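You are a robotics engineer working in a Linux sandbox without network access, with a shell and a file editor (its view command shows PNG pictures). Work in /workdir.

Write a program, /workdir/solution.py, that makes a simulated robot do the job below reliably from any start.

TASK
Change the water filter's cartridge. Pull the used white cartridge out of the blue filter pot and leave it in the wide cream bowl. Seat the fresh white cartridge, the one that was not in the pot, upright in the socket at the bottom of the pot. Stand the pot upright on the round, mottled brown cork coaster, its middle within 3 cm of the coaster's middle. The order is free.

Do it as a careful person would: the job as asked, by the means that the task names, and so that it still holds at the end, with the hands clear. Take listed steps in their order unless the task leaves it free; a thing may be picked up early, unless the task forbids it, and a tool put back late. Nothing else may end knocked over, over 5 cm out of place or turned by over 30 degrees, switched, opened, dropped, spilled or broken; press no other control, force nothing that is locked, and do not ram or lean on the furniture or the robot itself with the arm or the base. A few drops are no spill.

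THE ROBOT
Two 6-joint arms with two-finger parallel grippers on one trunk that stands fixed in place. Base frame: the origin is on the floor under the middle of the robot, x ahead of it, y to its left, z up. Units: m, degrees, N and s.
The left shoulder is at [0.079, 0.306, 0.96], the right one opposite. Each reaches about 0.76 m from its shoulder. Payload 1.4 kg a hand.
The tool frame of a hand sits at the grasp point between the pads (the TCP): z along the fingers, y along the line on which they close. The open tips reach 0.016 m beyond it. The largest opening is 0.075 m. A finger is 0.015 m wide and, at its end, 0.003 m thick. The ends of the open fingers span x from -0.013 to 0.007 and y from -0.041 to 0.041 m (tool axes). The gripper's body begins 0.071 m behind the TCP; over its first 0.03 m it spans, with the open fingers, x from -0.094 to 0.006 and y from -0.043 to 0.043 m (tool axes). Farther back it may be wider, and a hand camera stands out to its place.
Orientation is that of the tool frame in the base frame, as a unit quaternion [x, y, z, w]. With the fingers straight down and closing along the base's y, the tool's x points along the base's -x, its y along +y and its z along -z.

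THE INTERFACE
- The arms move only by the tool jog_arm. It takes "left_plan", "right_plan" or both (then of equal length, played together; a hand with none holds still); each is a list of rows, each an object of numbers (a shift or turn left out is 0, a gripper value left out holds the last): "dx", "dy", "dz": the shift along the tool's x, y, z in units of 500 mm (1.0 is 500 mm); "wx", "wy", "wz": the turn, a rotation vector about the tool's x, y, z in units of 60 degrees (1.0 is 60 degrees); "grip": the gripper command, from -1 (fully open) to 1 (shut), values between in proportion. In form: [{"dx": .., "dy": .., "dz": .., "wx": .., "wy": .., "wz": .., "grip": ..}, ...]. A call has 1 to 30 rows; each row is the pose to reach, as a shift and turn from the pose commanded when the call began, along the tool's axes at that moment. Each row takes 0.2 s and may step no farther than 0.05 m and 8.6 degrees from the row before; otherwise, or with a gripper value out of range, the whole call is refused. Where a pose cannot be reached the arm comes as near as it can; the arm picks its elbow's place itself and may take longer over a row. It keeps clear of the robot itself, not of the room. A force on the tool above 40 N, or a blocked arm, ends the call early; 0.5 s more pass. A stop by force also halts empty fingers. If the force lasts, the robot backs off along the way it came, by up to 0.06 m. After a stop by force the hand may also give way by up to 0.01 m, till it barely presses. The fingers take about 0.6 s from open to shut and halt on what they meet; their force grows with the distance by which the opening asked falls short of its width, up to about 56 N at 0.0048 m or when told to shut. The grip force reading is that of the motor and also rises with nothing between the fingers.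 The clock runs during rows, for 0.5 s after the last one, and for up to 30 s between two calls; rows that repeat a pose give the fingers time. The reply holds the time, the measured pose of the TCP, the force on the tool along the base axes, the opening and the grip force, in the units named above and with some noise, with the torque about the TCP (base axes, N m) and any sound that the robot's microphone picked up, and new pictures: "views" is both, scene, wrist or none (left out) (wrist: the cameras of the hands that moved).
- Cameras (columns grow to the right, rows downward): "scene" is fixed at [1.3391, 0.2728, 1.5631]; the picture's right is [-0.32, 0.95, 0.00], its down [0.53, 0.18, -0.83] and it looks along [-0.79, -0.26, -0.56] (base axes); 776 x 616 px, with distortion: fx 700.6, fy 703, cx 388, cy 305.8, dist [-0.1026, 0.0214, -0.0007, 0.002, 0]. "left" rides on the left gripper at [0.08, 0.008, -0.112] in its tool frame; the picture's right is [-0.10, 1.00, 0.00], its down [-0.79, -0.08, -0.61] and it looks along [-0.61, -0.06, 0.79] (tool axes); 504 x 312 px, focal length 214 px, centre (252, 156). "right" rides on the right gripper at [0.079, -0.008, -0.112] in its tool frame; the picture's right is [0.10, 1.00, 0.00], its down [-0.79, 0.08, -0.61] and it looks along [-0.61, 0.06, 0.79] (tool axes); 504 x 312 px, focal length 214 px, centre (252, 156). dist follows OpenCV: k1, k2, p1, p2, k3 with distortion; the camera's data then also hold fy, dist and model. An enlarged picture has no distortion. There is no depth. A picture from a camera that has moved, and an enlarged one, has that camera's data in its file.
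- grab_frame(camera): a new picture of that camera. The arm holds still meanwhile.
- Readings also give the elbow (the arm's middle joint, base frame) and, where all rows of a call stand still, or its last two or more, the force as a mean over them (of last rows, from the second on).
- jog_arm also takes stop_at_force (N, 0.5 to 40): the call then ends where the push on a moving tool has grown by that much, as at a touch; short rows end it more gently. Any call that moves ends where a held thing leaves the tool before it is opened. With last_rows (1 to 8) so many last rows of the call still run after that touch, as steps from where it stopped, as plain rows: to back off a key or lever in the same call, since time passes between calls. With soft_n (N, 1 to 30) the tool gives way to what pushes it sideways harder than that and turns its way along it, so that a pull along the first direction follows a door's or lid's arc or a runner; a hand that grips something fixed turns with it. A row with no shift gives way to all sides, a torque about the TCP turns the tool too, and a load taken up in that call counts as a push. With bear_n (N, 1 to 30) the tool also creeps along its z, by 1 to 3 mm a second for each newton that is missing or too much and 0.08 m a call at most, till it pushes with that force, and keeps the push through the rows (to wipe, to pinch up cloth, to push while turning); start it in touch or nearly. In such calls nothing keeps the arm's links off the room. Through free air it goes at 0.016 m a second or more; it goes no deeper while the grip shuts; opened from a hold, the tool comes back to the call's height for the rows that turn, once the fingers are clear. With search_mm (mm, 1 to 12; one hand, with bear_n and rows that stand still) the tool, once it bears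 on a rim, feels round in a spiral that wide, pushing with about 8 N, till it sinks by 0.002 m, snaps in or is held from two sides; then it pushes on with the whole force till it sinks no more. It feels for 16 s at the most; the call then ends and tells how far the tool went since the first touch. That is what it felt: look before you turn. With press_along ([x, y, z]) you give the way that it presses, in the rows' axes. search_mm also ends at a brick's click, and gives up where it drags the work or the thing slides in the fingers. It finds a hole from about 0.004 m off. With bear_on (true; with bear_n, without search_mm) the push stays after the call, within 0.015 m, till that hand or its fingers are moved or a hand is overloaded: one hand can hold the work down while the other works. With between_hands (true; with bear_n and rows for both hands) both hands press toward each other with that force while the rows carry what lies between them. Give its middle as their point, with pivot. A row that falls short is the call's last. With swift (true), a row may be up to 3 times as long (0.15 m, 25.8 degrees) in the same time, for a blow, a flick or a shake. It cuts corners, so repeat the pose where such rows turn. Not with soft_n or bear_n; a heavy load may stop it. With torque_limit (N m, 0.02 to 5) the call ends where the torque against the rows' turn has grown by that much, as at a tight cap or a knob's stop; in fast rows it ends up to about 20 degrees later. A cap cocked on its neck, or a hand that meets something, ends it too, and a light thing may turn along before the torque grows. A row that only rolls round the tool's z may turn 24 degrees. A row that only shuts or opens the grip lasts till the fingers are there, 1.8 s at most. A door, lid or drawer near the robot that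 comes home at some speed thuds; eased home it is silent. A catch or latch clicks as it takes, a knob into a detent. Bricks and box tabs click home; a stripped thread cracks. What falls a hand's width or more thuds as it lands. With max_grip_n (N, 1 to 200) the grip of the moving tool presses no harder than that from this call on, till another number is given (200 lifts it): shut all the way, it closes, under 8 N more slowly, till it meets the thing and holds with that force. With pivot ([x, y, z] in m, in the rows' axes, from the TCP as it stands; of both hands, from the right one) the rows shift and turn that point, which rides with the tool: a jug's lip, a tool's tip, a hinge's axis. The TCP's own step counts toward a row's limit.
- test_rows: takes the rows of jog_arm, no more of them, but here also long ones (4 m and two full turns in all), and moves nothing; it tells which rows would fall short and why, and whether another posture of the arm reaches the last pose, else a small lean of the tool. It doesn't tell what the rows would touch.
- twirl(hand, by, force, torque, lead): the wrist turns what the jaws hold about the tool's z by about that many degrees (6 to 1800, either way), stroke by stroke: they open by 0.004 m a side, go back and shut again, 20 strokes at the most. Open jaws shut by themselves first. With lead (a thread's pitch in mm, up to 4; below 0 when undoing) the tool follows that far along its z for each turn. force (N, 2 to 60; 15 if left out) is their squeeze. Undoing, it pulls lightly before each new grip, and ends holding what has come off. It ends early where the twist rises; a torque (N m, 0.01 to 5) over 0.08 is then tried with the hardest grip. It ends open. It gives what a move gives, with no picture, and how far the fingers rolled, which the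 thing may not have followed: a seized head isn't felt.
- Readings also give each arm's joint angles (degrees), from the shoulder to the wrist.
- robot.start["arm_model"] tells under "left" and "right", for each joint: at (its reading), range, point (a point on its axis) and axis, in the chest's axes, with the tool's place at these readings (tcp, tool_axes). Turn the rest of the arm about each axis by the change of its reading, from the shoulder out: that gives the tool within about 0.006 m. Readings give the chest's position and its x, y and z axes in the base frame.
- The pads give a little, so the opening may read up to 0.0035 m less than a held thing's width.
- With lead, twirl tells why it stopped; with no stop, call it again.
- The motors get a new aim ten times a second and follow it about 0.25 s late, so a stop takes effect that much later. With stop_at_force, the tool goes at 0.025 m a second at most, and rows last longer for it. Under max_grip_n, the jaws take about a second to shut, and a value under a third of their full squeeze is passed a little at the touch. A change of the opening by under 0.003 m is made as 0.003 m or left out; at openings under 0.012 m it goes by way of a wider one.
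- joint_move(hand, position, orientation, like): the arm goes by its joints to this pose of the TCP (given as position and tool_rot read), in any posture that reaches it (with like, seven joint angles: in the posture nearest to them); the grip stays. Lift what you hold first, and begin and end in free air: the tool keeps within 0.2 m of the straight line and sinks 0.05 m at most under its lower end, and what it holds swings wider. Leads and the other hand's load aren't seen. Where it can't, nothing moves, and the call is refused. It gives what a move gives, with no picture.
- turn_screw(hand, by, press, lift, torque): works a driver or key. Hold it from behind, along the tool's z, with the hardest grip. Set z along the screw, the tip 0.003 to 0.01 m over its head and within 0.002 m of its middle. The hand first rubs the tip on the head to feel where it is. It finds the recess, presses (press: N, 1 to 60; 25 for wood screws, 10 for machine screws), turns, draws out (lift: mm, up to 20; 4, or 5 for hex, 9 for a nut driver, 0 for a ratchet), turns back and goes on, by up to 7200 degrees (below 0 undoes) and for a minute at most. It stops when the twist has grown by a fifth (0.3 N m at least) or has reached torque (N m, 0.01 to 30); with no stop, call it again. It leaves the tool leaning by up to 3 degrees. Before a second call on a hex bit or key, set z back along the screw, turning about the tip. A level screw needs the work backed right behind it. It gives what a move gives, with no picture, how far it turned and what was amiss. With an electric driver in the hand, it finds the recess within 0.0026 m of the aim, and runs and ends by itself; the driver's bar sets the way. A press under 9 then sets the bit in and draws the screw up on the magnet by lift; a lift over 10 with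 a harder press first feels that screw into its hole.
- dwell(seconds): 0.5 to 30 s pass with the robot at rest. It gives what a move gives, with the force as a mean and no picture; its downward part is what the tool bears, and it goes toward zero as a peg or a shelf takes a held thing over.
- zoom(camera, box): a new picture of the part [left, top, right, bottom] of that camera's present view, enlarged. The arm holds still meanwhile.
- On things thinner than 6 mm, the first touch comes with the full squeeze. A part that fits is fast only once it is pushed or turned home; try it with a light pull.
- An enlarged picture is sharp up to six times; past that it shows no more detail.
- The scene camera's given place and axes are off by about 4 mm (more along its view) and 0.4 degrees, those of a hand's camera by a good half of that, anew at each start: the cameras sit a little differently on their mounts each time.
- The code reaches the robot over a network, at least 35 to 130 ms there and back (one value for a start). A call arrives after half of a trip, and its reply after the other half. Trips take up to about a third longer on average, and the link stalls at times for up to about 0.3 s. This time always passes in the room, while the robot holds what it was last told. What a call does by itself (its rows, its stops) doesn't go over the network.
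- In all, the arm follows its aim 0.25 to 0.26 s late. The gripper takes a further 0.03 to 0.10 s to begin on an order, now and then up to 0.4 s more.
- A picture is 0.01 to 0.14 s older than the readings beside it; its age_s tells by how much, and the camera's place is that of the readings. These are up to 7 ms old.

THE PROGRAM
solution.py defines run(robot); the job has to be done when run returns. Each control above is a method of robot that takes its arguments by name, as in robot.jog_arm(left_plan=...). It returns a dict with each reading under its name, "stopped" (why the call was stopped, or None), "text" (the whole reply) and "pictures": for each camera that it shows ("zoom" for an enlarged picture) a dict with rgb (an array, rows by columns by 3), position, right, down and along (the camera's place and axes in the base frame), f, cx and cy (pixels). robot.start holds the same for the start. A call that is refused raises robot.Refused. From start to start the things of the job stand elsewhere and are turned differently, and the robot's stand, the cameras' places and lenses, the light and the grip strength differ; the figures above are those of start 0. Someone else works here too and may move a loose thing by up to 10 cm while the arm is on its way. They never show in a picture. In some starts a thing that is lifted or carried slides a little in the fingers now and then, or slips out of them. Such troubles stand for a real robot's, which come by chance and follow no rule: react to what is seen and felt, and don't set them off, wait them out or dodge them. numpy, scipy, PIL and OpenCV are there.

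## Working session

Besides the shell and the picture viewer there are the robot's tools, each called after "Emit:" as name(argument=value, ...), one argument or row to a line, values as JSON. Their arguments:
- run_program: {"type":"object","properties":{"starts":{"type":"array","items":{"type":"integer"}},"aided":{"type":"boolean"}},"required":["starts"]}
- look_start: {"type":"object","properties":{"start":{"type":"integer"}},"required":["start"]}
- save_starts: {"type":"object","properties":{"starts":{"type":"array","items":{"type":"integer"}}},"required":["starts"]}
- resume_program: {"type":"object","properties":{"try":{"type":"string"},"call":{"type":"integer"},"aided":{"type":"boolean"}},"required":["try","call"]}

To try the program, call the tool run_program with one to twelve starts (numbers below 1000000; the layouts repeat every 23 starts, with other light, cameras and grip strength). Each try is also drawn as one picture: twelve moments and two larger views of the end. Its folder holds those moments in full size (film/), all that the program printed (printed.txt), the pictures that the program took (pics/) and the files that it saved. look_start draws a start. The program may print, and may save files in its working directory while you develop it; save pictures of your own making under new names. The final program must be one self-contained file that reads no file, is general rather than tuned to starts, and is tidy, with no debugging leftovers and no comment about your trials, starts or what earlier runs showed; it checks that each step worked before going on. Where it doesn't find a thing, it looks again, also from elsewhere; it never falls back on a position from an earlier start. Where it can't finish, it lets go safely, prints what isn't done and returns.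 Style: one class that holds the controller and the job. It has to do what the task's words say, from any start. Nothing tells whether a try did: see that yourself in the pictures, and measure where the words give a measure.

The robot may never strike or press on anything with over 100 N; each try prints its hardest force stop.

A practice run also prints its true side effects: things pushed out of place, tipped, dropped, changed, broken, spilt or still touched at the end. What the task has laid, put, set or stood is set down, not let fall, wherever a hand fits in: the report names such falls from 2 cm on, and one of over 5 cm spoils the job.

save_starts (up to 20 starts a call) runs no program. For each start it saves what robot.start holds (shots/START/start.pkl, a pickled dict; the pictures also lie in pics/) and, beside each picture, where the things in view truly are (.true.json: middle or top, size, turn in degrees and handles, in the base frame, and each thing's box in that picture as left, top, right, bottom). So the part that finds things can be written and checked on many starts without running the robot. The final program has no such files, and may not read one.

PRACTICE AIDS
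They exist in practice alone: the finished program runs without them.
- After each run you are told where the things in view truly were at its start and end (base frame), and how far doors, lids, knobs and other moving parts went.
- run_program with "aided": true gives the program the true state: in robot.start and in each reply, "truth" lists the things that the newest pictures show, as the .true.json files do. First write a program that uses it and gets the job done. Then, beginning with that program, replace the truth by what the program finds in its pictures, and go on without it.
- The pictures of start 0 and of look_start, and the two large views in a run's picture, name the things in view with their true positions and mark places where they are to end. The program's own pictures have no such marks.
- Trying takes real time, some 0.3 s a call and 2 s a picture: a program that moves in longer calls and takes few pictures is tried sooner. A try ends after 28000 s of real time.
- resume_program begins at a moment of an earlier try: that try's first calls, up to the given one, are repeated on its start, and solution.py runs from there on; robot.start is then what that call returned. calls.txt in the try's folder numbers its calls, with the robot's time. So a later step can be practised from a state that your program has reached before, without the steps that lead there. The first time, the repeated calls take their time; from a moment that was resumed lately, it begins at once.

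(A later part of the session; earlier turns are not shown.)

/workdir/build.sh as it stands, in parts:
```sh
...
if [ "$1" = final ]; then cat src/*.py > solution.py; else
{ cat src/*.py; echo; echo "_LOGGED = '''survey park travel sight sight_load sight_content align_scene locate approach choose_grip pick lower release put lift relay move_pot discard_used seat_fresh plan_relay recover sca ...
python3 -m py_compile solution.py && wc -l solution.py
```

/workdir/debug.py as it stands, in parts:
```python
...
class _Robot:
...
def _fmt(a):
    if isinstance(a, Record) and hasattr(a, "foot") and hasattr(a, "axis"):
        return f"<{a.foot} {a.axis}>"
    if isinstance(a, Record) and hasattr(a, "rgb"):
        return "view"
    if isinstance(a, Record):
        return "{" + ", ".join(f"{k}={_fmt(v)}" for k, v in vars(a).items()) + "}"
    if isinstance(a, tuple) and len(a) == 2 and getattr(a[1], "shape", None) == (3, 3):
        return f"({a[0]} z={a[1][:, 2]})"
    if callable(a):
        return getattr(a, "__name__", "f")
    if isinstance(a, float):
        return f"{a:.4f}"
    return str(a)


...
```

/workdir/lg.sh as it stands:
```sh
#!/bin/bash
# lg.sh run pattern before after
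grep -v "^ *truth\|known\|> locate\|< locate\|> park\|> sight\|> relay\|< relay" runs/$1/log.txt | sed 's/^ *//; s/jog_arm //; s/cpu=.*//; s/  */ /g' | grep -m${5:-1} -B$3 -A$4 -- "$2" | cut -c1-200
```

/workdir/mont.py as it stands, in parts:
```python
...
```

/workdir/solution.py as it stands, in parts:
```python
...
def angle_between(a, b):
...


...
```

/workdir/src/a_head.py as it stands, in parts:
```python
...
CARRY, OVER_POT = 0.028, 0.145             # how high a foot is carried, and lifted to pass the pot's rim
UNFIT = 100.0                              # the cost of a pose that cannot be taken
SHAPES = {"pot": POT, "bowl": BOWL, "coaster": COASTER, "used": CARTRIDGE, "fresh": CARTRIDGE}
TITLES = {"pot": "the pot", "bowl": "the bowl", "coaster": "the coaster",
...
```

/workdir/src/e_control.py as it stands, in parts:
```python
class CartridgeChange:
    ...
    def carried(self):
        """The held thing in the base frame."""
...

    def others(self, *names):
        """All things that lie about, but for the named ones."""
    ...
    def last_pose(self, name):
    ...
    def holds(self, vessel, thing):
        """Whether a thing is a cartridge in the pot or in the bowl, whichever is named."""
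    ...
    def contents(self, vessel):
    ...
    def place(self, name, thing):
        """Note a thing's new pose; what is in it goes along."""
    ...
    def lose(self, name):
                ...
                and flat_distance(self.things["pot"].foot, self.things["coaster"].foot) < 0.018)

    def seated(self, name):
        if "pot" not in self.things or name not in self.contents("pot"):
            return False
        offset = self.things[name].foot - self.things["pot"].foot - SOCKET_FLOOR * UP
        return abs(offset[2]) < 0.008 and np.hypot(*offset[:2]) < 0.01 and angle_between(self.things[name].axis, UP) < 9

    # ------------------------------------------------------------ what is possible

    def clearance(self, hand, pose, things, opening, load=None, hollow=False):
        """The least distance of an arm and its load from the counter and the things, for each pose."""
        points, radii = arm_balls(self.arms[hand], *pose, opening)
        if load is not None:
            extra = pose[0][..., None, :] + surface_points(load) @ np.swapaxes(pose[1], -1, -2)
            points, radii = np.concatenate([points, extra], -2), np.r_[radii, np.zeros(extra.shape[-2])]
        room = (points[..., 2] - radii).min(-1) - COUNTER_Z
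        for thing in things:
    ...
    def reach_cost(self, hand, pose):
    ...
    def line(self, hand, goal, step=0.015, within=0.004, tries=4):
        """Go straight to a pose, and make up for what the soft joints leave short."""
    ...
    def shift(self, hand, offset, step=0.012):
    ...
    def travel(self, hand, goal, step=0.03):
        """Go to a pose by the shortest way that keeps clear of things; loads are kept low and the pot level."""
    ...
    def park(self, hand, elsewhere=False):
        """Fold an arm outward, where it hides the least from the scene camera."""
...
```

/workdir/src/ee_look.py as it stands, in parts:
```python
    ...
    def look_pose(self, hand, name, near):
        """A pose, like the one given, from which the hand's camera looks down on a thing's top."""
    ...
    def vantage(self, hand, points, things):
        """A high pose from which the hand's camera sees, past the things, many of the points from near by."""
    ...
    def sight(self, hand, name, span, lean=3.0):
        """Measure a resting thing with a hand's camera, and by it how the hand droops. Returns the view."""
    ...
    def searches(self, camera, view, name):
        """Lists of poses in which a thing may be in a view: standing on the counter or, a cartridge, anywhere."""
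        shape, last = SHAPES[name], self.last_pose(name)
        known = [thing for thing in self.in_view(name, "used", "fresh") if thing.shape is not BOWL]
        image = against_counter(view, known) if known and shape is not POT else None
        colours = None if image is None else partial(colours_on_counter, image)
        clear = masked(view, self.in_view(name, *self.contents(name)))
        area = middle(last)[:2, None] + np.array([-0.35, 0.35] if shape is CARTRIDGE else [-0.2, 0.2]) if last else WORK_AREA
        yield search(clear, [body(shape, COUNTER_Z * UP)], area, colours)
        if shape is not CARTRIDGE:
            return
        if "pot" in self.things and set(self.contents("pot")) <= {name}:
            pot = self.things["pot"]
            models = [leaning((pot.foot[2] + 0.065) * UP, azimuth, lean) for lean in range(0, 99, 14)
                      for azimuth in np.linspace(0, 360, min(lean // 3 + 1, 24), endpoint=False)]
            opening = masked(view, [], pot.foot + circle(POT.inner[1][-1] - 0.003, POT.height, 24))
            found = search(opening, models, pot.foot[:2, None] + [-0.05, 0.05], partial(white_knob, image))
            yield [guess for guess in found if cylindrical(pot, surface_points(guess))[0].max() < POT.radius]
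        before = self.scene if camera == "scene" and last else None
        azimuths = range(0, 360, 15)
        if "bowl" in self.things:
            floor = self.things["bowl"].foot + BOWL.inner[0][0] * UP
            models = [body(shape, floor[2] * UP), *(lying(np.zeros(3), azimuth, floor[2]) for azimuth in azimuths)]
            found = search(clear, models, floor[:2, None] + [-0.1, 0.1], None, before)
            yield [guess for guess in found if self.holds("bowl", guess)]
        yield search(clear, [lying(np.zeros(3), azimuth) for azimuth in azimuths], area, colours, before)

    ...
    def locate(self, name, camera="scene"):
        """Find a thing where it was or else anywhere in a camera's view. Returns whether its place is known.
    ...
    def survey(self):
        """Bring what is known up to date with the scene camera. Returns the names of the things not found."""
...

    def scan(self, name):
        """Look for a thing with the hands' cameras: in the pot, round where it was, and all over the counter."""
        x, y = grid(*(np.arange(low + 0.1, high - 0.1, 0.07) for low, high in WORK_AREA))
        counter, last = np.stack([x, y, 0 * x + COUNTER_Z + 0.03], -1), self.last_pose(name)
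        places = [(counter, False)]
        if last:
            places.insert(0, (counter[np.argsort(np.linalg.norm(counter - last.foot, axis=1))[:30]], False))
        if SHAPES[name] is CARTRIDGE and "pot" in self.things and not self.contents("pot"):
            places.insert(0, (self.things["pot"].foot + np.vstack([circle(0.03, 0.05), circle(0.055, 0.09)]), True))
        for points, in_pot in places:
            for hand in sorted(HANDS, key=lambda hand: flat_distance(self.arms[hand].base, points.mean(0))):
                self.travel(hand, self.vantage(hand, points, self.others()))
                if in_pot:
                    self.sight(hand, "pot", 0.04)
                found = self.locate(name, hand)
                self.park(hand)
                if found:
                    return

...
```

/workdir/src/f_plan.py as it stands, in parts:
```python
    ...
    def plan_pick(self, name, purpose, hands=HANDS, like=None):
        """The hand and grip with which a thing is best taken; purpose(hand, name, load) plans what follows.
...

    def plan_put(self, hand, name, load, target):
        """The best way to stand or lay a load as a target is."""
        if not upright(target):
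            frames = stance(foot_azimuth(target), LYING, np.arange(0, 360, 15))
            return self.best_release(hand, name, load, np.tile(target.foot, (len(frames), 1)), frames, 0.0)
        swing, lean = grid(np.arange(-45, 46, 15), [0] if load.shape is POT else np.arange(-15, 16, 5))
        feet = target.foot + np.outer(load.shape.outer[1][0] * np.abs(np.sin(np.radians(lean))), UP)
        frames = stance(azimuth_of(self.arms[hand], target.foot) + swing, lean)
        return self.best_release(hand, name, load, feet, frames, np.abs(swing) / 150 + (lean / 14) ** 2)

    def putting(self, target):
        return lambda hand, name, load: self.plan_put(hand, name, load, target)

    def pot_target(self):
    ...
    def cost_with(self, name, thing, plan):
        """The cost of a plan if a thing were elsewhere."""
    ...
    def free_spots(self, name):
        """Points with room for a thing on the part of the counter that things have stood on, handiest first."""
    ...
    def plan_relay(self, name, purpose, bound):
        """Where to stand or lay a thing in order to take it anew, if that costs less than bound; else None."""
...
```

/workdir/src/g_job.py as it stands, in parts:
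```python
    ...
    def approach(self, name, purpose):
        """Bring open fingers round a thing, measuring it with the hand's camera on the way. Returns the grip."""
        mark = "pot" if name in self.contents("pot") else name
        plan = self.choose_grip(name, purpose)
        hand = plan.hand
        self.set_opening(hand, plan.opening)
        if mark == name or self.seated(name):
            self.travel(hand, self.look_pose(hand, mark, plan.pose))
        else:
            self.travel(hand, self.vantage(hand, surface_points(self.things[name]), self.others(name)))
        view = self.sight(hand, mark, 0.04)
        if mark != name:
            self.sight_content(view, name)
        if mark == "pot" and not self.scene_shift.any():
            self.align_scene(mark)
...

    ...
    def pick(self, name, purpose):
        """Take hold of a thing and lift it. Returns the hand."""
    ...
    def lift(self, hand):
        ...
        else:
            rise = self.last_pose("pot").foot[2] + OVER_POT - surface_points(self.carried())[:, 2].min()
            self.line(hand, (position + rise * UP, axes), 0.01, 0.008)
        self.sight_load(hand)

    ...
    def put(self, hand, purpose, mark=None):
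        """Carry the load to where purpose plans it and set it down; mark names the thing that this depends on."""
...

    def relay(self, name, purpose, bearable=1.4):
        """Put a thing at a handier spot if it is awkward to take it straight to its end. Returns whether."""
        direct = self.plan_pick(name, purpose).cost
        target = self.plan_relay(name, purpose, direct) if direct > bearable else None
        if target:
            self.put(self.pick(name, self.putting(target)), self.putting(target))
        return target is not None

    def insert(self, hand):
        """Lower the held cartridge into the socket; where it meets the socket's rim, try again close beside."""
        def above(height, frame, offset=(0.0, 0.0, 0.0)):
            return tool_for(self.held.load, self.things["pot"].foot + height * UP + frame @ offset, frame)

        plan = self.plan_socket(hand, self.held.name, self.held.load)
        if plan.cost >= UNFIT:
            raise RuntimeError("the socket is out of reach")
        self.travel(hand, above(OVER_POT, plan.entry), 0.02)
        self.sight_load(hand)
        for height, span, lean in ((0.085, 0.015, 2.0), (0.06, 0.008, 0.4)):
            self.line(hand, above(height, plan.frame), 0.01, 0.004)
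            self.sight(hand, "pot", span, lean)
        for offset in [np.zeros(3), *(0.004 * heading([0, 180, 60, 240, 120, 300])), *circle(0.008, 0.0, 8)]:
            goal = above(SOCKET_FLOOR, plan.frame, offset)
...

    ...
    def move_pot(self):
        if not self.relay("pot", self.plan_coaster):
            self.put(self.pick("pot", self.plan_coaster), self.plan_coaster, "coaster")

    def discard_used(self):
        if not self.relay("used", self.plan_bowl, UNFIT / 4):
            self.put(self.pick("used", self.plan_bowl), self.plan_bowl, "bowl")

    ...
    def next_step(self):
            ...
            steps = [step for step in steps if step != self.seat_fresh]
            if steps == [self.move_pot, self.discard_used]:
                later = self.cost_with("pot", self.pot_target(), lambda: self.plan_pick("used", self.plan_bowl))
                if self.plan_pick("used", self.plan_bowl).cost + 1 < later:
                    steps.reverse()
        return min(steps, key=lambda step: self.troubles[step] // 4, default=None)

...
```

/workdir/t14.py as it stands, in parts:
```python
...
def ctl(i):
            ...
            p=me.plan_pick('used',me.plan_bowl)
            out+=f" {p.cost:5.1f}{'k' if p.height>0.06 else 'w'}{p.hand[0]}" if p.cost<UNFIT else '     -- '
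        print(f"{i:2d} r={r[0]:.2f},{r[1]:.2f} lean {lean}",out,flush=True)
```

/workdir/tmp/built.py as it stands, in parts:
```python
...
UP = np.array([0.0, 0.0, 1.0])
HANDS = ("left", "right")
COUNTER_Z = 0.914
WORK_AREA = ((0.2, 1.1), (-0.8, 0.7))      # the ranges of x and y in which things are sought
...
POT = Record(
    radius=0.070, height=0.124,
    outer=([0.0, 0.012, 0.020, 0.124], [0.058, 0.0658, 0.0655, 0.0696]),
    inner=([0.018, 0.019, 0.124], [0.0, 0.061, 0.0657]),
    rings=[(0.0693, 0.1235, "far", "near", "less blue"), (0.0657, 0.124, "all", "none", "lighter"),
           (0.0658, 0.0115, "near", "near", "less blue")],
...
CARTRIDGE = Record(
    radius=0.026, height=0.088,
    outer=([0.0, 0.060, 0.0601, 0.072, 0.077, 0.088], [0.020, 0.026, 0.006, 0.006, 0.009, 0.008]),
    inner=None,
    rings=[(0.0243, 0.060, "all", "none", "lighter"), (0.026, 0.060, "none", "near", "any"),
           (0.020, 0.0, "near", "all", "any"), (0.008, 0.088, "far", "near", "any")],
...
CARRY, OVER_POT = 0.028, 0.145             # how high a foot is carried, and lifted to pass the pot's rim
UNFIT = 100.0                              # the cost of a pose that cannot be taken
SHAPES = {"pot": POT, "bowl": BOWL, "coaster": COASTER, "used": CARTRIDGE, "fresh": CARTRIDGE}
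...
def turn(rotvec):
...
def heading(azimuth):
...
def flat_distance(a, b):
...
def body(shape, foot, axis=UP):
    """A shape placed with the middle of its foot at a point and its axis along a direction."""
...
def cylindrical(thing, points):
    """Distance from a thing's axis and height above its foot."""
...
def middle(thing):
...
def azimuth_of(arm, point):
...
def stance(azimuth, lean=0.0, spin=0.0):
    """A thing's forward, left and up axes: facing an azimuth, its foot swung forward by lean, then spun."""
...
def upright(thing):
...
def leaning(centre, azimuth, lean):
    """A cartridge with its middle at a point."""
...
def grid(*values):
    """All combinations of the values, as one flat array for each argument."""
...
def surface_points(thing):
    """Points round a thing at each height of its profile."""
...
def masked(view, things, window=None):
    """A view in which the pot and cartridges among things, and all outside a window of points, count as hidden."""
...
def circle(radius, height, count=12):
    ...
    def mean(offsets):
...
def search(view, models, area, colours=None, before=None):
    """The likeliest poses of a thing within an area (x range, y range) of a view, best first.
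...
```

```bash
cd /workdir && python3 - <<'E'
def sub(p, old, new):
    s=open(p).read(); assert s.count(old)==1, (p, old, s.count(old)); open(p,'w').write(s.replace(old,new))

sub('src/e_control.py','''    # ------------------------------------------------------------ what is possible
''','''    def toppled(self, name):
        return name in self.contents("pot") and not self.seated(name)

    def nearest_first(self, point):
        return sorted(HANDS, key=lambda hand: flat_distance(self.arms[hand].base, point))

    # ------------------------------------------------------------ what is possible
''')

s=open('src/ee_look.py').read()
a=s.index('    def scan(self, name):'); 
s=s[:a]+'''    def scan(self, name, points):
        """Look for a thing among points with one hand's camera and then the other's. Returns whether it was found."""
        for hand in self.nearest_first(points.mean(0)):
            self.travel(hand, self.vantage(hand, points, self.others()))
            if "pot" in self.things and cylindrical(self.things["pot"], points)[0].max() < POT.radius:
                self.sight(hand, "pot", 0.04)
            found = self.locate(name, hand)
            self.park(hand)
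            if found:
                return True
        return False

    def scan_pot(self, name):
        if SHAPES[name] is not CARTRIDGE or "pot" not in self.things or self.contents("pot") or not self.locate("pot"):
            return False
        return self.scan(name, self.things["pot"].foot + np.vstack([circle(0.03, 0.05), circle(0.055, 0.09)]))

    def scan_counter(self, name):
        """Look for a thing round where it was, and then all over the counter."""
        x, y = grid(*(np.arange(low + 0.1, high - 0.1, 0.07) for low, high in WORK_AREA))
        points, last = np.stack([x, y, 0 * x + COUNTER_Z + 0.03], -1), self.last_pose(name)
        if not last or not self.scan(name, points[np.argsort(np.linalg.norm(points - last.foot, axis=1))[:30]]):
            self.scan(name, points)

    def look_around(self):
        """Take the hands out of the way and find all things, looking again from elsewhere for missing ones."""
        if not self.things:
            self.survey()
        for elsewhere in (False, True):
            for hand in HANDS:
                self.park(hand, elsewhere)
            for name, thing in list(self.astray.items()):
                if self.holds("pot", thing) and not elsewhere:
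                    self.scan_pot(name)
            missing = self.survey()
            if not missing:
                return
        for name in missing:
            if (name != "used" or name in self.astray) and not self.scan_pot(name):
                self.scan_counter(name)
        if not self.last_pose("used"):
            self.survey()
'''
open('src/ee_look.py','w').write(s)

# the pot is searched first, and only from above
old=s[s.index('        yield search(clear, [body(shape, COUNTER_Z * UP)], area, colours)'):s.index('        before = self.scene if camera')]
new='''        if shape is CARTRIDGE and camera != "scene" and "pot" in self.things and set(self.contents("pot")) <= {name}:
            pot = self.things["pot"]
            models = [leaning((pot.foot[2] + 0.065) * UP, azimuth, lean) for lean in range(0, 99, 14)
                      for azimuth in np.linspace(0, 360, min(lean // 3 + 1, 24), endpoint=False)]
            opening = masked(view, [], pot.foot + circle(POT.inner[1][-1] - 0.003, POT.height, 24))
            found = search(opening, models, pot.foot[:2, None] + [-0.05, 0.05], partial(white_knob, image))
            yield [guess for guess in found if cylindrical(pot, surface_points(guess))[0].max() < POT.radius]
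        yield search(clear, [body(shape, COUNTER_Z * UP)], area, colours)
        if shape is not CARTRIDGE:
            return
'''
sub('src/ee_look.py',old,new)

sub('src/f_plan.py','''    def plan_put(self, hand, name, load, target):
        """The best way to stand or lay a load as a target is."""''','''    def plan_put(self, hand, name, load, target, turned=0.0):
        """The best way to stand or lay a load as a target is; the hand is best turned so far from the arm's line."""''')
sub('src/f_plan.py','frames = stance(azimuth_of(self.arms[hand], target.foot) + swing, lean)','frames = stance(azimuth_of(self.arms[hand], target.foot) + turned + swing, lean)')
sub('src/f_plan.py','''    def putting(self, target):
        return lambda hand, name, load: self.plan_put(hand, name, load, target)
''','''    def putting(self, target, turned=0.0):
        return partial(self.plan_put, target=target, turned=turned)
''')

sub('src/g_job.py','''        if mark == name or self.seated(name):
            self.travel(hand, self.look_pose(hand, mark, plan.pose))
        else:
            self.travel(hand, self.vantage(hand, surface_points(self.things[name]), self.others(name)))
''','''        if self.toppled(name):
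            self.travel(hand, self.vantage(hand, surface_points(self.things[name]), self.others(name)))
        else:
            self.travel(hand, self.look_pose(hand, mark, plan.pose))
''')
sub('src/g_job.py','''            rise = self.last_pose("pot").foot[2] + OVER_POT - surface_points(self.carried())[:, 2].min()
            self.line(hand, (position + rise * UP, axes), 0.01, 0.008)
''','''            tilts = np.radians(np.arange(0, 41, 5))
            ways = turn(np.outer(tilts, np.cross(heading(azimuth_of(self.arms[hand], position)), UP))) @ axes
            self.shift(hand, 0.02 * UP, 0.008)
            for height in (0.11, OVER_POT + 0.035):
                places = self.last_pose("pot").foot + height * UP - ways @ middle(self.held.load)
                k = np.argmin(self.reach_cost(hand, (places, ways)) + 2 * tilts)
                self.line(hand, (places[k], ways[k]), 0.01, 0.008)
''')
sub('src/g_job.py','''        direct = self.plan_pick(name, purpose).cost
        target = self.plan_relay(name, purpose, direct) if direct > bearable else None
        if target:
            self.put(self.pick(name, self.putting(target)), self.putting(target))
        return target is not None
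''','''        direct, limit = self.plan_pick(name, purpose).cost, 5.0 if self.toppled(name) else UNFIT
        target = self.plan_relay(name, purpose, min(direct, limit + 3)) if direct > min(bearable, limit) else None
        if target:
            self.carry(name, self.putting(target))
        elif direct > limit:
            self.turn_pot(name)
        return target is not None or direct > limit

    def turn_pot(self, name):
        """Turn the pot where it stands, so that a cartridge that has toppled in it leans more away from the arm."""
        pot = self.things["pot"]
        outward = pot.foot - self.arms[self.nearest_first(pot.foot)[0]].base
        self.carry("pot", self.putting(pot, np.copysign(60.0, np.cross(self.things[name].axis, outward)[2])))
        self.lose(name)
''')
sub('src/g_job.py','''    def relay(self, name''','''    def carry(self, name, purpose, mark=None):
        self.put(self.pick(name, purpose), purpose, mark)

    def relay(self, name''')
sub('src/g_job.py','self.put(self.pick("pot", self.plan_coaster), self.plan_coaster, "coaster")','self.carry("pot", self.plan_coaster, "coaster")')
sub('src/g_job.py','self.put(self.pick("used", self.plan_bowl), self.plan_bowl, "bowl")','self.carry("used", self.plan_bowl, "bowl")')
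sub('src/g_job.py','''            if steps == [self.move_pot, self.discard_used]:
                later = self.cost_with("pot", self.pot_target(), lambda: self.plan_pick("used", self.plan_bowl))
                if self.plan_pick("used", self.plan_bowl).cost + 1 < later:
                    steps.reverse()
''','''        if self.toppled("used") or self.toppled("fresh"):
            steps.sort(key=lambda step: step == self.move_pot)
        elif self.seated("used") and steps == [self.move_pot, self.discard_used]:
            later = self.cost_with("pot", self.pot_target(), lambda: self.plan_pick("used", self.plan_bowl))
            if self.plan_pick("used", self.plan_bowl).cost + 1 < later:
                steps.reverse()
''')
E
cat > t16.py <<'E'
from t14 import *
for i in map(int,sys.argv[1:]):
    me=ctl(i)
    me.place('pot',me.pot_target()); pot=me.things['pot']
    r=sorted(flat_distance(a.base,pot.foot) for a in me.arms.values())
    tp=[me.plan_pick('pot',me.putting(pot,s)) for s in (-60,60)]
    t0=time.time()
    for lean,off,z in ((52,0.022,0.0625),(95,0.008,0.058)):
        out=''
        for az in range(0,360,60):
            me.things['used']=leaning(pot.foot+off*heading(az)+z*UP,az+180,lean)
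            p=me.plan_pick('used',me.plan_bowl)
            if p.cost<5: out+=f" {p.cost:5.1f}"
            else:
                t=me.plan_relay('used',me.plan_bowl,min(p.cost,8))
                out+='  turn' if t is None else ' stand' if upright(t) else '   lay'
        print(f"{i:2d} r={r[0]:.2f},{r[1]:.2f} spots={len(me.free_spots('used'))} turn={tp[0].cost:.1f},{tp[1].cost:.1f} lean {lean}",out,f"{time.time()-t0:.0f}s",flush=True)
E
time (timeout 560 python3 t16.py 0 6 8 9 13 > tmp/a.txt & timeout 560 python3 t16.py 14 15 19 20 22 > tmp/b.txt; wait); cat tmp/a.txt tmp/b.txt
```

```text
 0 r=0.41,0.53 spots=21 turn=0.0,0.0 lean 52    1.4   3.5 stand   lay   2.4   1.4 30s
 0 r=0.41,0.53 spots=21 turn=0.0,0.0 lean 95    lay   lay   lay   lay   lay   lay 116s
 6 r=0.47,0.62 spots=23 turn=0.0,0.0 lean 52    1.7   2.2  turn  turn  turn   1.9 31s
 6 r=0.47,0.62 spots=23 turn=0.0,0.0 lean 95    lay   lay   lay  turn   lay   lay 89s
 8 r=0.36,0.63 spots=16 turn=0.0,0.0 lean 52    1.4   1.7   lay   lay   lay   1.6 34s
 8 r=0.36,0.63 spots=16 turn=0.0,0.0 lean 95    lay   lay   lay   lay   lay   lay 99s
 9 r=0.42,0.61 spots=27 turn=0.0,0.0 lean 52    1.3   2.1  turn  turn   3.2   1.5 26s
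 9 r=0.42,0.61 spots=27 turn=0.0,0.0 lean 95    lay   lay   lay   lay   lay   lay 100s
13 r=0.48,0.70 spots=33 turn=0.0,0.0 lean 52    lay   lay  turn  turn  turn   lay 88s
14 r=0.51,0.51 spots=17 turn=0.0,0.0 lean 52    2.2   2.5   3.5  turn   2.7   2.0 11s
14 r=0.51,0.51 spots=17 turn=0.0,0.0 lean 95    lay   lay  turn  turn  turn  turn 78s
15 r=0.49,0.59 spots=16 turn=0.0,0.0 lean 52    1.9   2.8  turn  turn  turn   1.9 29s
15 r=0.49,0.59 spots=16 turn=0.0,0.0 lean 95    lay  turn  turn  turn  turn   lay 83s
19 r=0.42,0.55 spots=27 turn=0.0,0.0 lean 52    1.5   1.5   3.8  turn  turn   2.6 28s
19 r=0.42,0.55 spots=27 turn=0.0,0.0 lean 95    lay   lay   lay   lay   lay   lay 109s
20 r=0.35,0.61 spots=26 turn=0.0,0.0 lean 52    1.3   1.7   lay   lay   2.6   1.5 40s
20 r=0.35,0.61 spots=26 turn=0.0,0.0 lean 95    lay   lay   lay   lay   lay   lay 154s
22 r=0.38,0.62 spots=20 turn=0.0,0.0 lean 52    1.3   1.8   lay   lay   2.7   1.5 23s
22 r=0.38,0.62 spots=20 turn=0.0,0.0 lean 95    lay   lay   lay   lay   lay   lay 87s
real	9m20.008s
user	17m15.536s
sys	0m24.423s
```

```bash
cd /workdir && python3 - <<'E'
p='src/g_job.py'; s=open(p).read()
a=s.index('    def relay(self, name'); b=s.index('    def insert(self')
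s=s[:a]+'''    def relay(self, name, purpose, bearable=1.4):
        """Make a thing handier if it is awkward to take it straight to its end. Returns whether that was done.

        It is put at another spot; if it has toppled in the pot where no hand gets at it, the pot is turned.
        """
        direct = self.plan_pick(name, purpose).cost
        if direct < bearable:
            return False
        thing = self.things[name]
        outward = thing.foot - self.arms[self.nearest_first(thing.foot)[0]].base
        turnable = self.toppled(name) and angle_between(thing.axis[:2], outward[:2]) > 45
        target = self.plan_relay(name, purpose, min(direct, AWKWARD) if turnable else direct)
        if target:
            self.carry(name, self.putting(target))
        elif turnable and direct > AWKWARD:
            self.carry("pot", self.putting(self.things["pot"], np.copysign(60.0, np.cross(thing.axis, outward)[2])))
            self.lose(name)
        else:
            return False
        return True

'''+s[b:]
s=s.replace('self.relay("used", self.plan_bowl, UNFIT / 4)','self.relay("used", self.plan_bowl, AWKWARD)')
open(p,'w').write(s)
p='src/a_head.py'; s=open(p).read()
s=s.replace('''UNFIT = 100.0                              # the cost of a pose that cannot be taken
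''','''AWKWARD, UNFIT = 10.0, 100.0               # the costs of a plan that is a last resort, and of one that cannot be
''')
open(p,'w').write(s)
E
cat >> debug.py <<'E'


LIMIT = 900
_old_getattr = _Robot.__getattr__
def _limited(self, name):
    if self.calls > LIMIT:
        raise KeyError("call limit")
    return _old_getattr(self, name)
_Robot.__getattr__ = _limited
E
sed -i 's/scan insert has_moved/scan scan_pot carry insert has_moved/' build.sh
python3 tmp/mkstate.py 013_start12 75 used && echo "LIMIT = 200" >> solution.py
```

```text
1790 solution.py
```

Emit:
resume_program(
  try="013_start12",
  call=75,
  aided=true,
)

```text
start 12: the program ran to its end; ended at 334 s after 135 calls; force stops 0; side effects: none; picture: runs/021_start12/film.png
truly, at the start (base frame, m): filter cartridge middle [0.436, 0.0, 0.978], turned -90.0 degrees; stoneware fruit bowl middle [0.746, 0.256, 0.948], turned -113.0 degrees; filter cartridge middle [0.599, -0.042, 0.958], turned -139.0 degrees; water filter pot middle [0.436, 0.0, 0.976], turned -90.0 degrees; cork coaster middle [0.404, 0.204, 0.917], turned -26.0 degrees
truly, at the end (base frame, m): filter cartridge middle [0.689, 0.249, 0.964], turned -134.0 degrees; stoneware fruit bowl middle [0.746, 0.256, 0.948], turned -113.0 degrees; filter cartridge middle [0.408, 0.2, 0.984], turned -124.0 degrees; water filter pot middle [0.406, 0.2, 0.982], turned -67.0 degrees
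The job is done.
```

```bash
cd /workdir; ./lg.sh 021_start12 "> scan_pot" 0 100 | cut -c1-190
```

```text
> scan_pot used
fit[1] pot d=[ 4.8608 3.3189 -0.2499] lean=0.3 sup=0.77 n=222
> scan used [[0.4412 0.2072 0.97 ]
[0.4371 0.2222 0.97 ]
[0.4262 0.2332 0.97 ]
[0.4112 0.2372 0.97 ]
[0.3962 0.2332 0.97 ]
[0.3852 0.2222 0.97 ]
[0.3812 0.2072 0.97 ]
[0.3852 0.1922 0.97 ]
[0.3962 0.1812 0.97 ]
[0.4112 0.1772 0.97 ]
[0.4262 0.1812 0.97 ]
[0.4371 0.1922 0.97 ]
[0.4662 0.2072 1.01 ]
[0.4588 0.2347 1.01 ]
[0.4387 0.2549 1.01 ]
[0.4112 0.2622 1.01 ]
[0.3837 0.2549 1.01 ]
[0.3635 0.2347 1.01 ]
[0.3562 0.2072 1.01 ]
[0.3635 0.1797 1.01 ]
[0.3837 0.1596 1.01 ]
[0.4112 0.1522 1.01 ]
[0.4387 0.1596 1.01 ]
[0.4588 0.1797 1.01 ]]
> travel left ([0.419 0.1378 1.1926] z=[ 0.6662 0.0984 -0.7393])
#3 left n=28 t=107.6 p=[0.4191, 0.141, 1.1985] F=[-3.6, 3.9, -5.0] w=0.0 g=40.7 
fit[2] pot d=[-14.4211 -8.0394 -5.7622] lean=2.5 sup=0.97 n=188
< sight view drop=-0.8 twist=[ 1.5256 -0.929 0. ] thing=<[0.4083 0.2022 0.92 ] [0. 0. 1.]> 
fit[3] used d=[ 4.4428 6.6885 -6.9317] lean=5.8 sup=0.58 n=191
fit[4] used d=[ 4.7737 -0.1737 10.2172] lean=0.2 sup=0.56 n=194
fit[5] used d=[ 3.3859 7.202 -6.2196] lean=4.7 sup=0.45 n=191
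fit[6] used d=[-0.2834 0.0158 -0.4796] lean=0.7 sup=0.77 n=75
fit[7] used d=[-0.1017 0.5115 0.3512] lean=0.4 sup=0.62 n=91
fit[8] used d=[-0.3177 -2.5219 0.4271] lean=0.5 sup=0.45 n=138
> travel left ([0.3048 0.414 1.13 ] z=[ 0.5826 0.2717 -0.766 ])
#12 left n=28 t=125.4 p=[0.3032, 0.4138, 1.1316] F=[0.7, -0.8, 1.3] w=0.0 g=40.5 
> travel right ([0.4076 0.2065 1.1524] z=[ 0.7108 0.633 -0.3067])
#13 right n=27 t=131.5 p=[0.409, 0.2026, 1.162] F=[-2.3, -4.1, -0.5] w=0.075 g=0.0 
fit[9] pot d=[-13.6088 9.5558 21.0129] lean=1.5 sup=0.51 n=174
< sight view drop=26.5 twist=[1.2769 1.761 0. ] thing=<[0.3892 0.2121 0.92 ] [0. 0. 1.]> 
fit[10] used d=[ 1.5987 3.7942 -7.4388] lean=0.9 sup=0.52 n=165
fit[11] used d=[-0.1966 -6.2109 10.9232] lean=8.7 sup=0.48 n=122
fit[12] used d=[-0.8273 -1.9007 1.113 ] lean=1.1 sup=0.45 n=137
fit[13] used d=[ 3.5755 6.1491 -7.1539] lean=4.1 sup=0.33 n=180
fit[14] used d=[-4.9724 11.0481 -0.3639] lean=3.1 sup=0.25 n=189
fit[15] used d=[-2.3651 -1.1923 0.9292] lean=1.4 sup=0.28 n=153
> travel right ([ 0.3048 -0.4142 1.13 ] z=[ 0.5826 -0.2717 -0.766 ])
#22 right n=27 t=146.2 p=[0.3046, -0.414, 1.1556] F=[-1.0, 1.9, -4.1] w=0.075 g=0.0 
< scan False 
< scan_pot False 
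> survey
fit[16] pot d=[21.8966 -4.9392 -0.3292] lean=0.3 sup=0.78 n=222
fit[17] bowl d=[ 4.6031 3.1385 -0.1412] lean=0.8 sup=0.97 n=95
fit[18] coaster d=[0. 0. 0.] lean=0.0 sup=0.00 n=0
fit[19] used d=[ 4.7703 3.32 -0.5155] lean=0.4 sup=0.97 n=189
fit[20] used d=[-2.567 0.0572 0.0032] lean=0.1 sup=0.19 n=189
fit[21] used d=[-15.6026 4.8025 6.0883] lean=0.0 sup=0.00 n=0
< survey ['used'] 
> travel left ([0.2337 0.5067 1.13 ] z=[ 0.4132 0.4924 -0.766 ])
#31 left n=8 t=163.8 p=[0.2335, 0.505, 1.1297] F=[0.3, -2.2, -1.0] w=0.0 g=40.8 
> travel right ([ 0.2337 -0.5069 1.13 ] z=[ 0.4132 -0.4924 -0.766 ])
#32 right n=7 t=165.9 p=[0.236, -0.5071, 1.1571] F=[1.9, -0.1, 1.0] w=0.075 g=0.0 
> survey
fit[22] pot d=[ 0.0237 0.0321 -0.3236] lean=0.3 sup=0.76 n=222
fit[23] bowl d=[ 0.0413 0.0628 -0.0144] lean=0.8 sup=0.98 n=95
fit[24] coaster d=[0. 0. 0.] lean=0.0 sup=0.00 n=0
fit[25] used d=[-0.015 0.0065 -0.5014] lean=0.4 sup=0.97 n=189
fit[26] used d=[-1.4541 -0.3451 0.004 ] lean=0.1 sup=0.23 n=189
< survey ['used'] 
> scan_pot used
fit[27] pot d=[ 0.0161 0.0005 -0.3126] lean=0.3 sup=0.76 n=222
> scan used [[0.4411 0.2072 0.97 ]
[0.4371 0.2222 0.97 ]
[0.4261 0.2332 0.97 ]
[0.4111 0.2372 0.97 ]
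[0.3961 0.2332 0.97 ]
[0.3851 0.2222 0.97 ]
[0.3811 0.2072 0.97 ]
[0.3851 0.1922 0.97 ]
[0.3961 0.1812 0.97 ]
[0.4111 0.1772 0.97 ]
[0.4261 0.1812 0.97 ]
[0.4371 0.1922 0.97 ]
[0.4661 0.2072 1.01 ]
[0.4587 0.2347 1.01 ]
[0.4386 0.2548 1.01 ]
[0.4111 0.2622 1.01 ]
[0.3836 0.2548 1.01 ]
[0.3635 0.2347 1.01 ]
[0.3561 0.2072 1.01 ]
[0.3635 0.1797 1.01 ]
[0.3836 0.1596 1.01 ]
[0.4111 0.1522 1.01 ]
[0.4386 0.1596 1.01 ]
[0.4587 0.1797 1.01 ]]
> travel left ([0.4431 0.1472 1.2109] z=[ 0.7501 0.0114 -0.6612])
#41 left n=29 t=187.9 p=[0.4408, 0.1493, 1.2104] F=[-3.0, 3.0, -5.1] w=0.0 g=40.4 
fit[28] pot d=[-2.9322 -4.2294 0.4915] lean=0.3 sup=0.92 n=188
< sight view drop=-0.6 twist=[ 1.5357 -1.2489 0. ] thing=<[0.4097 0.2024 0.92 ] [0. 0. 1.]> 
```

```bash
cd /workdir && sed -i 's/^    if callable(a):/    if isinstance(a, np.ndarray) and a.size > 9:\n        return "points"\n    if callable(a):/' debug.py; ./lg.sh 021_start12 "fit\[28\]" 0 75 | cut -c1-190;  python3 mont.py tmp/m.png 3 600 runs/021_start12/fit_00{3,4,5,6,9}.jpg runs/021_start12/fit_010.jpg
```

```text
fit[28] pot d=[-2.9322 -4.2294 0.4915] lean=0.3 sup=0.92 n=188
< sight view drop=-0.6 twist=[ 1.5357 -1.2489 0. ] thing=<[0.4097 0.2024 0.92 ] [0. 0. 1.]> 
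fit[29] used d=[-0.8336 0.5504 -2.5147] lean=0.8 sup=0.50 n=194
fit[30] used d=[-0.2954 7.5738 5.6637] lean=9.0 sup=0.50 n=166
fit[31] used d=[ 0.1715 0.0541 -6.9636] lean=2.2 sup=0.45 n=187
fit[32] used d=[0.2261 0.8469 0.7174] lean=1.0 sup=0.37 n=165
> travel left ([0.3048 0.414 1.13 ] z=[ 0.5826 0.2717 -0.766 ])
#48 left n=26 t=204.5 p=[0.3052, 0.4143, 1.1339] F=[0.9, -0.9, 0.8] w=0.0 g=40.5 
> travel right ([0.3455 0.1498 1.2007] z=[ 0.7099 0.5866 -0.3897])
#49 right n=30 t=211.2 p=[0.4359, 0.0332, 1.2191] F=[-1.8, -3.5, -4.8] w=0.075 g=0.0 
#50 right n=7 t=213.2 p=[0.3459, 0.1468, 1.2254] F=[-0.6, -4.8, -2.8] w=0.075 g=0.2 
fit[33] pot d=[-23.5937 16.9688 -0.3585] lean=2.9 sup=0.82 n=187
< sight view drop=23.2 twist=[-0.7318 3.9043 0. ] thing=<[0.3887 0.2052 0.92 ] [0. 0. 1.]> 
fit[34] used d=[ 0.5595 -0.353 -2.0934] lean=1.8 sup=0.90 n=118
> travel right ([ 0.3048 -0.4142 1.13 ] z=[ 0.5826 -0.2717 -0.766 ])
#54 right n=29 t=221.2 p=[0.305, -0.4151, 1.1526] F=[-1.2, 2.6, -1.1] w=0.075 g=0.1 
< scan True 
< scan_pot True 
> discard_used
> carry used plan_bowl bowl
> pick used plan_bowl
> approach used plan_bowl
> choose_grip used plan_bowl
< choose_grip {cost=2.0937, hand=left, pose=([0.3973 0.2475 1.0128] z=[ 0.3387 0.3678 -0.866 ]), height=0.0770, opening=0.0300} 
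#55 left n=3 t=223.3 p=[0.3053, 0.4142, 1.1313] F=[1.1, -0.3, 0.7] w=0.03 g=0.1 
> travel left ([0.4649 0.2688 1.165 ] z=[ 0.5114 -0.4217 -0.7487])
#56 left n=17 t=227.6 p=[0.4637, 0.2716, 1.1649] F=[-3.8, -0.7, -3.8] w=0.03 g=0.1 
fit[35] pot d=[23.1033 -8.5037 5.6734] lean=2.5 sup=0.82 n=116
< sight view drop=7.1 twist=[1.7597 1.2804 0. ] thing=<[0.4014 0.1984 0.92 ] [0. 0. 1.]> 
fit[36] used d=[-2.2107 -0.8859 -2.1917] lean=4.4 sup=0.89 n=185
> align_scene pot
fit[37] pot d=[ 9.9079 9.0432 -0.1763] lean=0.2 sup=0.74 n=222
> choose_grip used plan_bowl ['left']
< choose_grip {cost=2.1651, hand=left, pose=([0.4126 0.2417 1.0072] z=[ 0.1999 0.3723 -0.9063]), height=0.0770, opening=0.0300} 
> travel left ([0.4046 0.2268 1.0434] z=[ 0.1999 0.3723 -0.9063]) 0.0200
#59 left n=15 t=232.1 p=[0.4058, 0.2273, 1.0554] F=[-0.9, 1.0, 1.1] w=0.03 g=0.1 
fit[38] pot d=[-1.8719 -0.9835 -6.1174] lean=2.0 sup=0.84 n=118
< sight view drop=1.1 twist=[ 1.6943 -0.7641 0. ] thing=<[0.4042 0.1963 0.92 ] [0. 0. 1.]> 
> choose_grip used plan_bowl ['left'] {cost=2.1651, hand=left, pose=([0.4126 0.2417 1.0072] z=[ 0.1999 0.3723 -0.9063]), height=0.0770, opening=0.0300}
< choose_grip {cost=2.7863, hand=left, pose=([0.4152 0.2393 1.007 ] z=[ 0.2383 0.4396 -0.866 ]), height=0.0770, opening=0.0300} 
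#61 left n=7 t=234.3 p=[0.4089, 0.2315, 1.0234] F=[-0.3, 1.5, 1.0] w=0.03 g=0.0 
#62 left n=7 t=236.3 p=[0.4173, 0.2366, 1.0057] F=[3.4, -2.1, 2.6] w=0.03 g=0.1 
#63 left n=2 t=237.2 p=[0.4159, 0.239, 1.0049] F=[3.8, -2.8, 2.1] w=0.03 g=0.1 
#64 left n=2 t=238.2 p=[0.4143, 0.2396, 1.0055] F=[-0.2, -0.2, -2.4] w=0.03 g=0.1 
< approach {cost=2.7863, hand=left, pose=([0.4152 0.2393 1.007 ] z=[ 0.2383 0.4396 -0.866 ]), height=0.0770, opening=0.0300} 
#65 left n=3 t=239.6 p=[0.4141, 0.2399, 1.0056] F=[-1.3, 0.1, -0.3] w=0.0166 g=52.5 
> lift left
#66 left n=6 t=241.3 p=[0.4121, 0.2409, 1.0283] F=[-3.9, 1.0, -2.9] w=0.0166 g=52.8 
#67 left n=8 t=243.5 p=[0.4072, 0.2206, 1.0487] F=[3.0, -0.9, 1.5] w=0.0166 g=52.4 
#68 left n=11 t=246.3 p=[0.4035, 0.2196, 1.1194] F=[-0.3, 0.9, -3.3] w=0.0166 g=53.3 
fit[39] used d=[2.3028 2.6149 2.6785] lean=2.3 sup=0.93 n=115
< sight_load None load=<[ 0.0712 -0.0021 0.0136] [-0.9921 0.0367 -0.1198]> knob=[-10.147 0.8764 3.7574] world=<[0.4049 0.1635 1.0723] [0.0103 0.8109 0.585 ]> 
< pick left load=<[ 0.0712 -0.0021 0.0136] [-0.9921 0.0367 -0.1198]> knob=[-10.147 0.8764 3.7574] world=<[0.4049 0.1635 1.0723] [0.0103 0.8109 0.585 ]> 
> put left plan_bowl bowl
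> travel left ([0.6915 0.2533 1.024 ] z=[ 0.944 -0.0645 -0.3236]) 0.0200
#70 left n=30 t=253.1 p=[0.6865, 0.2536, 1.0513] F=[-2.7, -0.8, -0.7] w=0.0166 g=52.9 
#71 left n=3 t=254.3 p=[0.6892, 0.2537, 1.0317] F=[-2.9, -0.3, -0.6] w=0.0166 g=53.2 
> has_moved bowl
fit[40] bowl d=[0.3567 0.404 0.4588] lean=0.9 sup=0.90 n=90
< has_moved False 
fit[41] used d=[-1.6408 1.2079 2.2315] lean=3.9 sup=0.61 n=109
< sight_load None load=<[ 0.0712 -0.0021 0.0136] [-0.9921 0.0367 -0.1198]> knob=[-10.147 0.8764 3.7574] world=<[0.68 0.2549 0.9587] [ 0.1946 -0.0143 0.9808]> 
> lower left ([0.6915 0.2533 0.996 ] z=[ 0.944 -0.0645 -0.3236])
#74 left n=6 t=256.4 p=[0.6918, 0.2532, 1.0134] F=[-1.2, -0.5, 1.7] w=0.0166 g=52.9 
#75 left n=3 t=257.6 p=[0.6919, 0.2527, 1.0096] F=[-1.5, -0.2, 0.9] w=0.0166 g=52.9 
#76 left n=3 t=258.7 p=[0.6915, 0.253, 1.0046] F=[0.2, 0.2, 0.0] w=0.0166 g=53.4 
#77 left n=3 t=259.9 p=[0.6914, 0.2535, 0.9994] F=[0.4, -0.3, 1.0] w=0.0166 g=52.8 
#78 left n=3 t=261.0 p=[0.6915, 0.2539, 0.9933] F=[-1.4, 1.0, 2.1] w=0.0166 g=52.8 
#79 left n=3 t=262.2 p=[0.6921, 0.2538, 0.993] F=[0.7, 0.4, 2.4] w=0.0166 g=53.4 
#80 left n=3 t=263.4 p=[0.6923, 0.2539, 0.9927] F=[-3.0, -0.2, 1.4] w=0.0166 g=52.7 
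< lower -0.0043 
> release left 0.9201
#81 left n=5 t=264.9 p=[0.6923, 0.2541, 0.9932] F=[-0.3, -1.0, -1.1] w=0.0166 g=52.7 
#82 left n=3 t=266.3 p=[0.6922, 0.2541, 0.9932] F=[1.0, -0.1, 0.7] w=0.0397 g=0.0 
#83 left n=8 t=268.5 p=[0.6413, 0.2575, 1.004] F=[4.4, -0.9, -0.4] w=0.0397 g=0.0 
> recover
```

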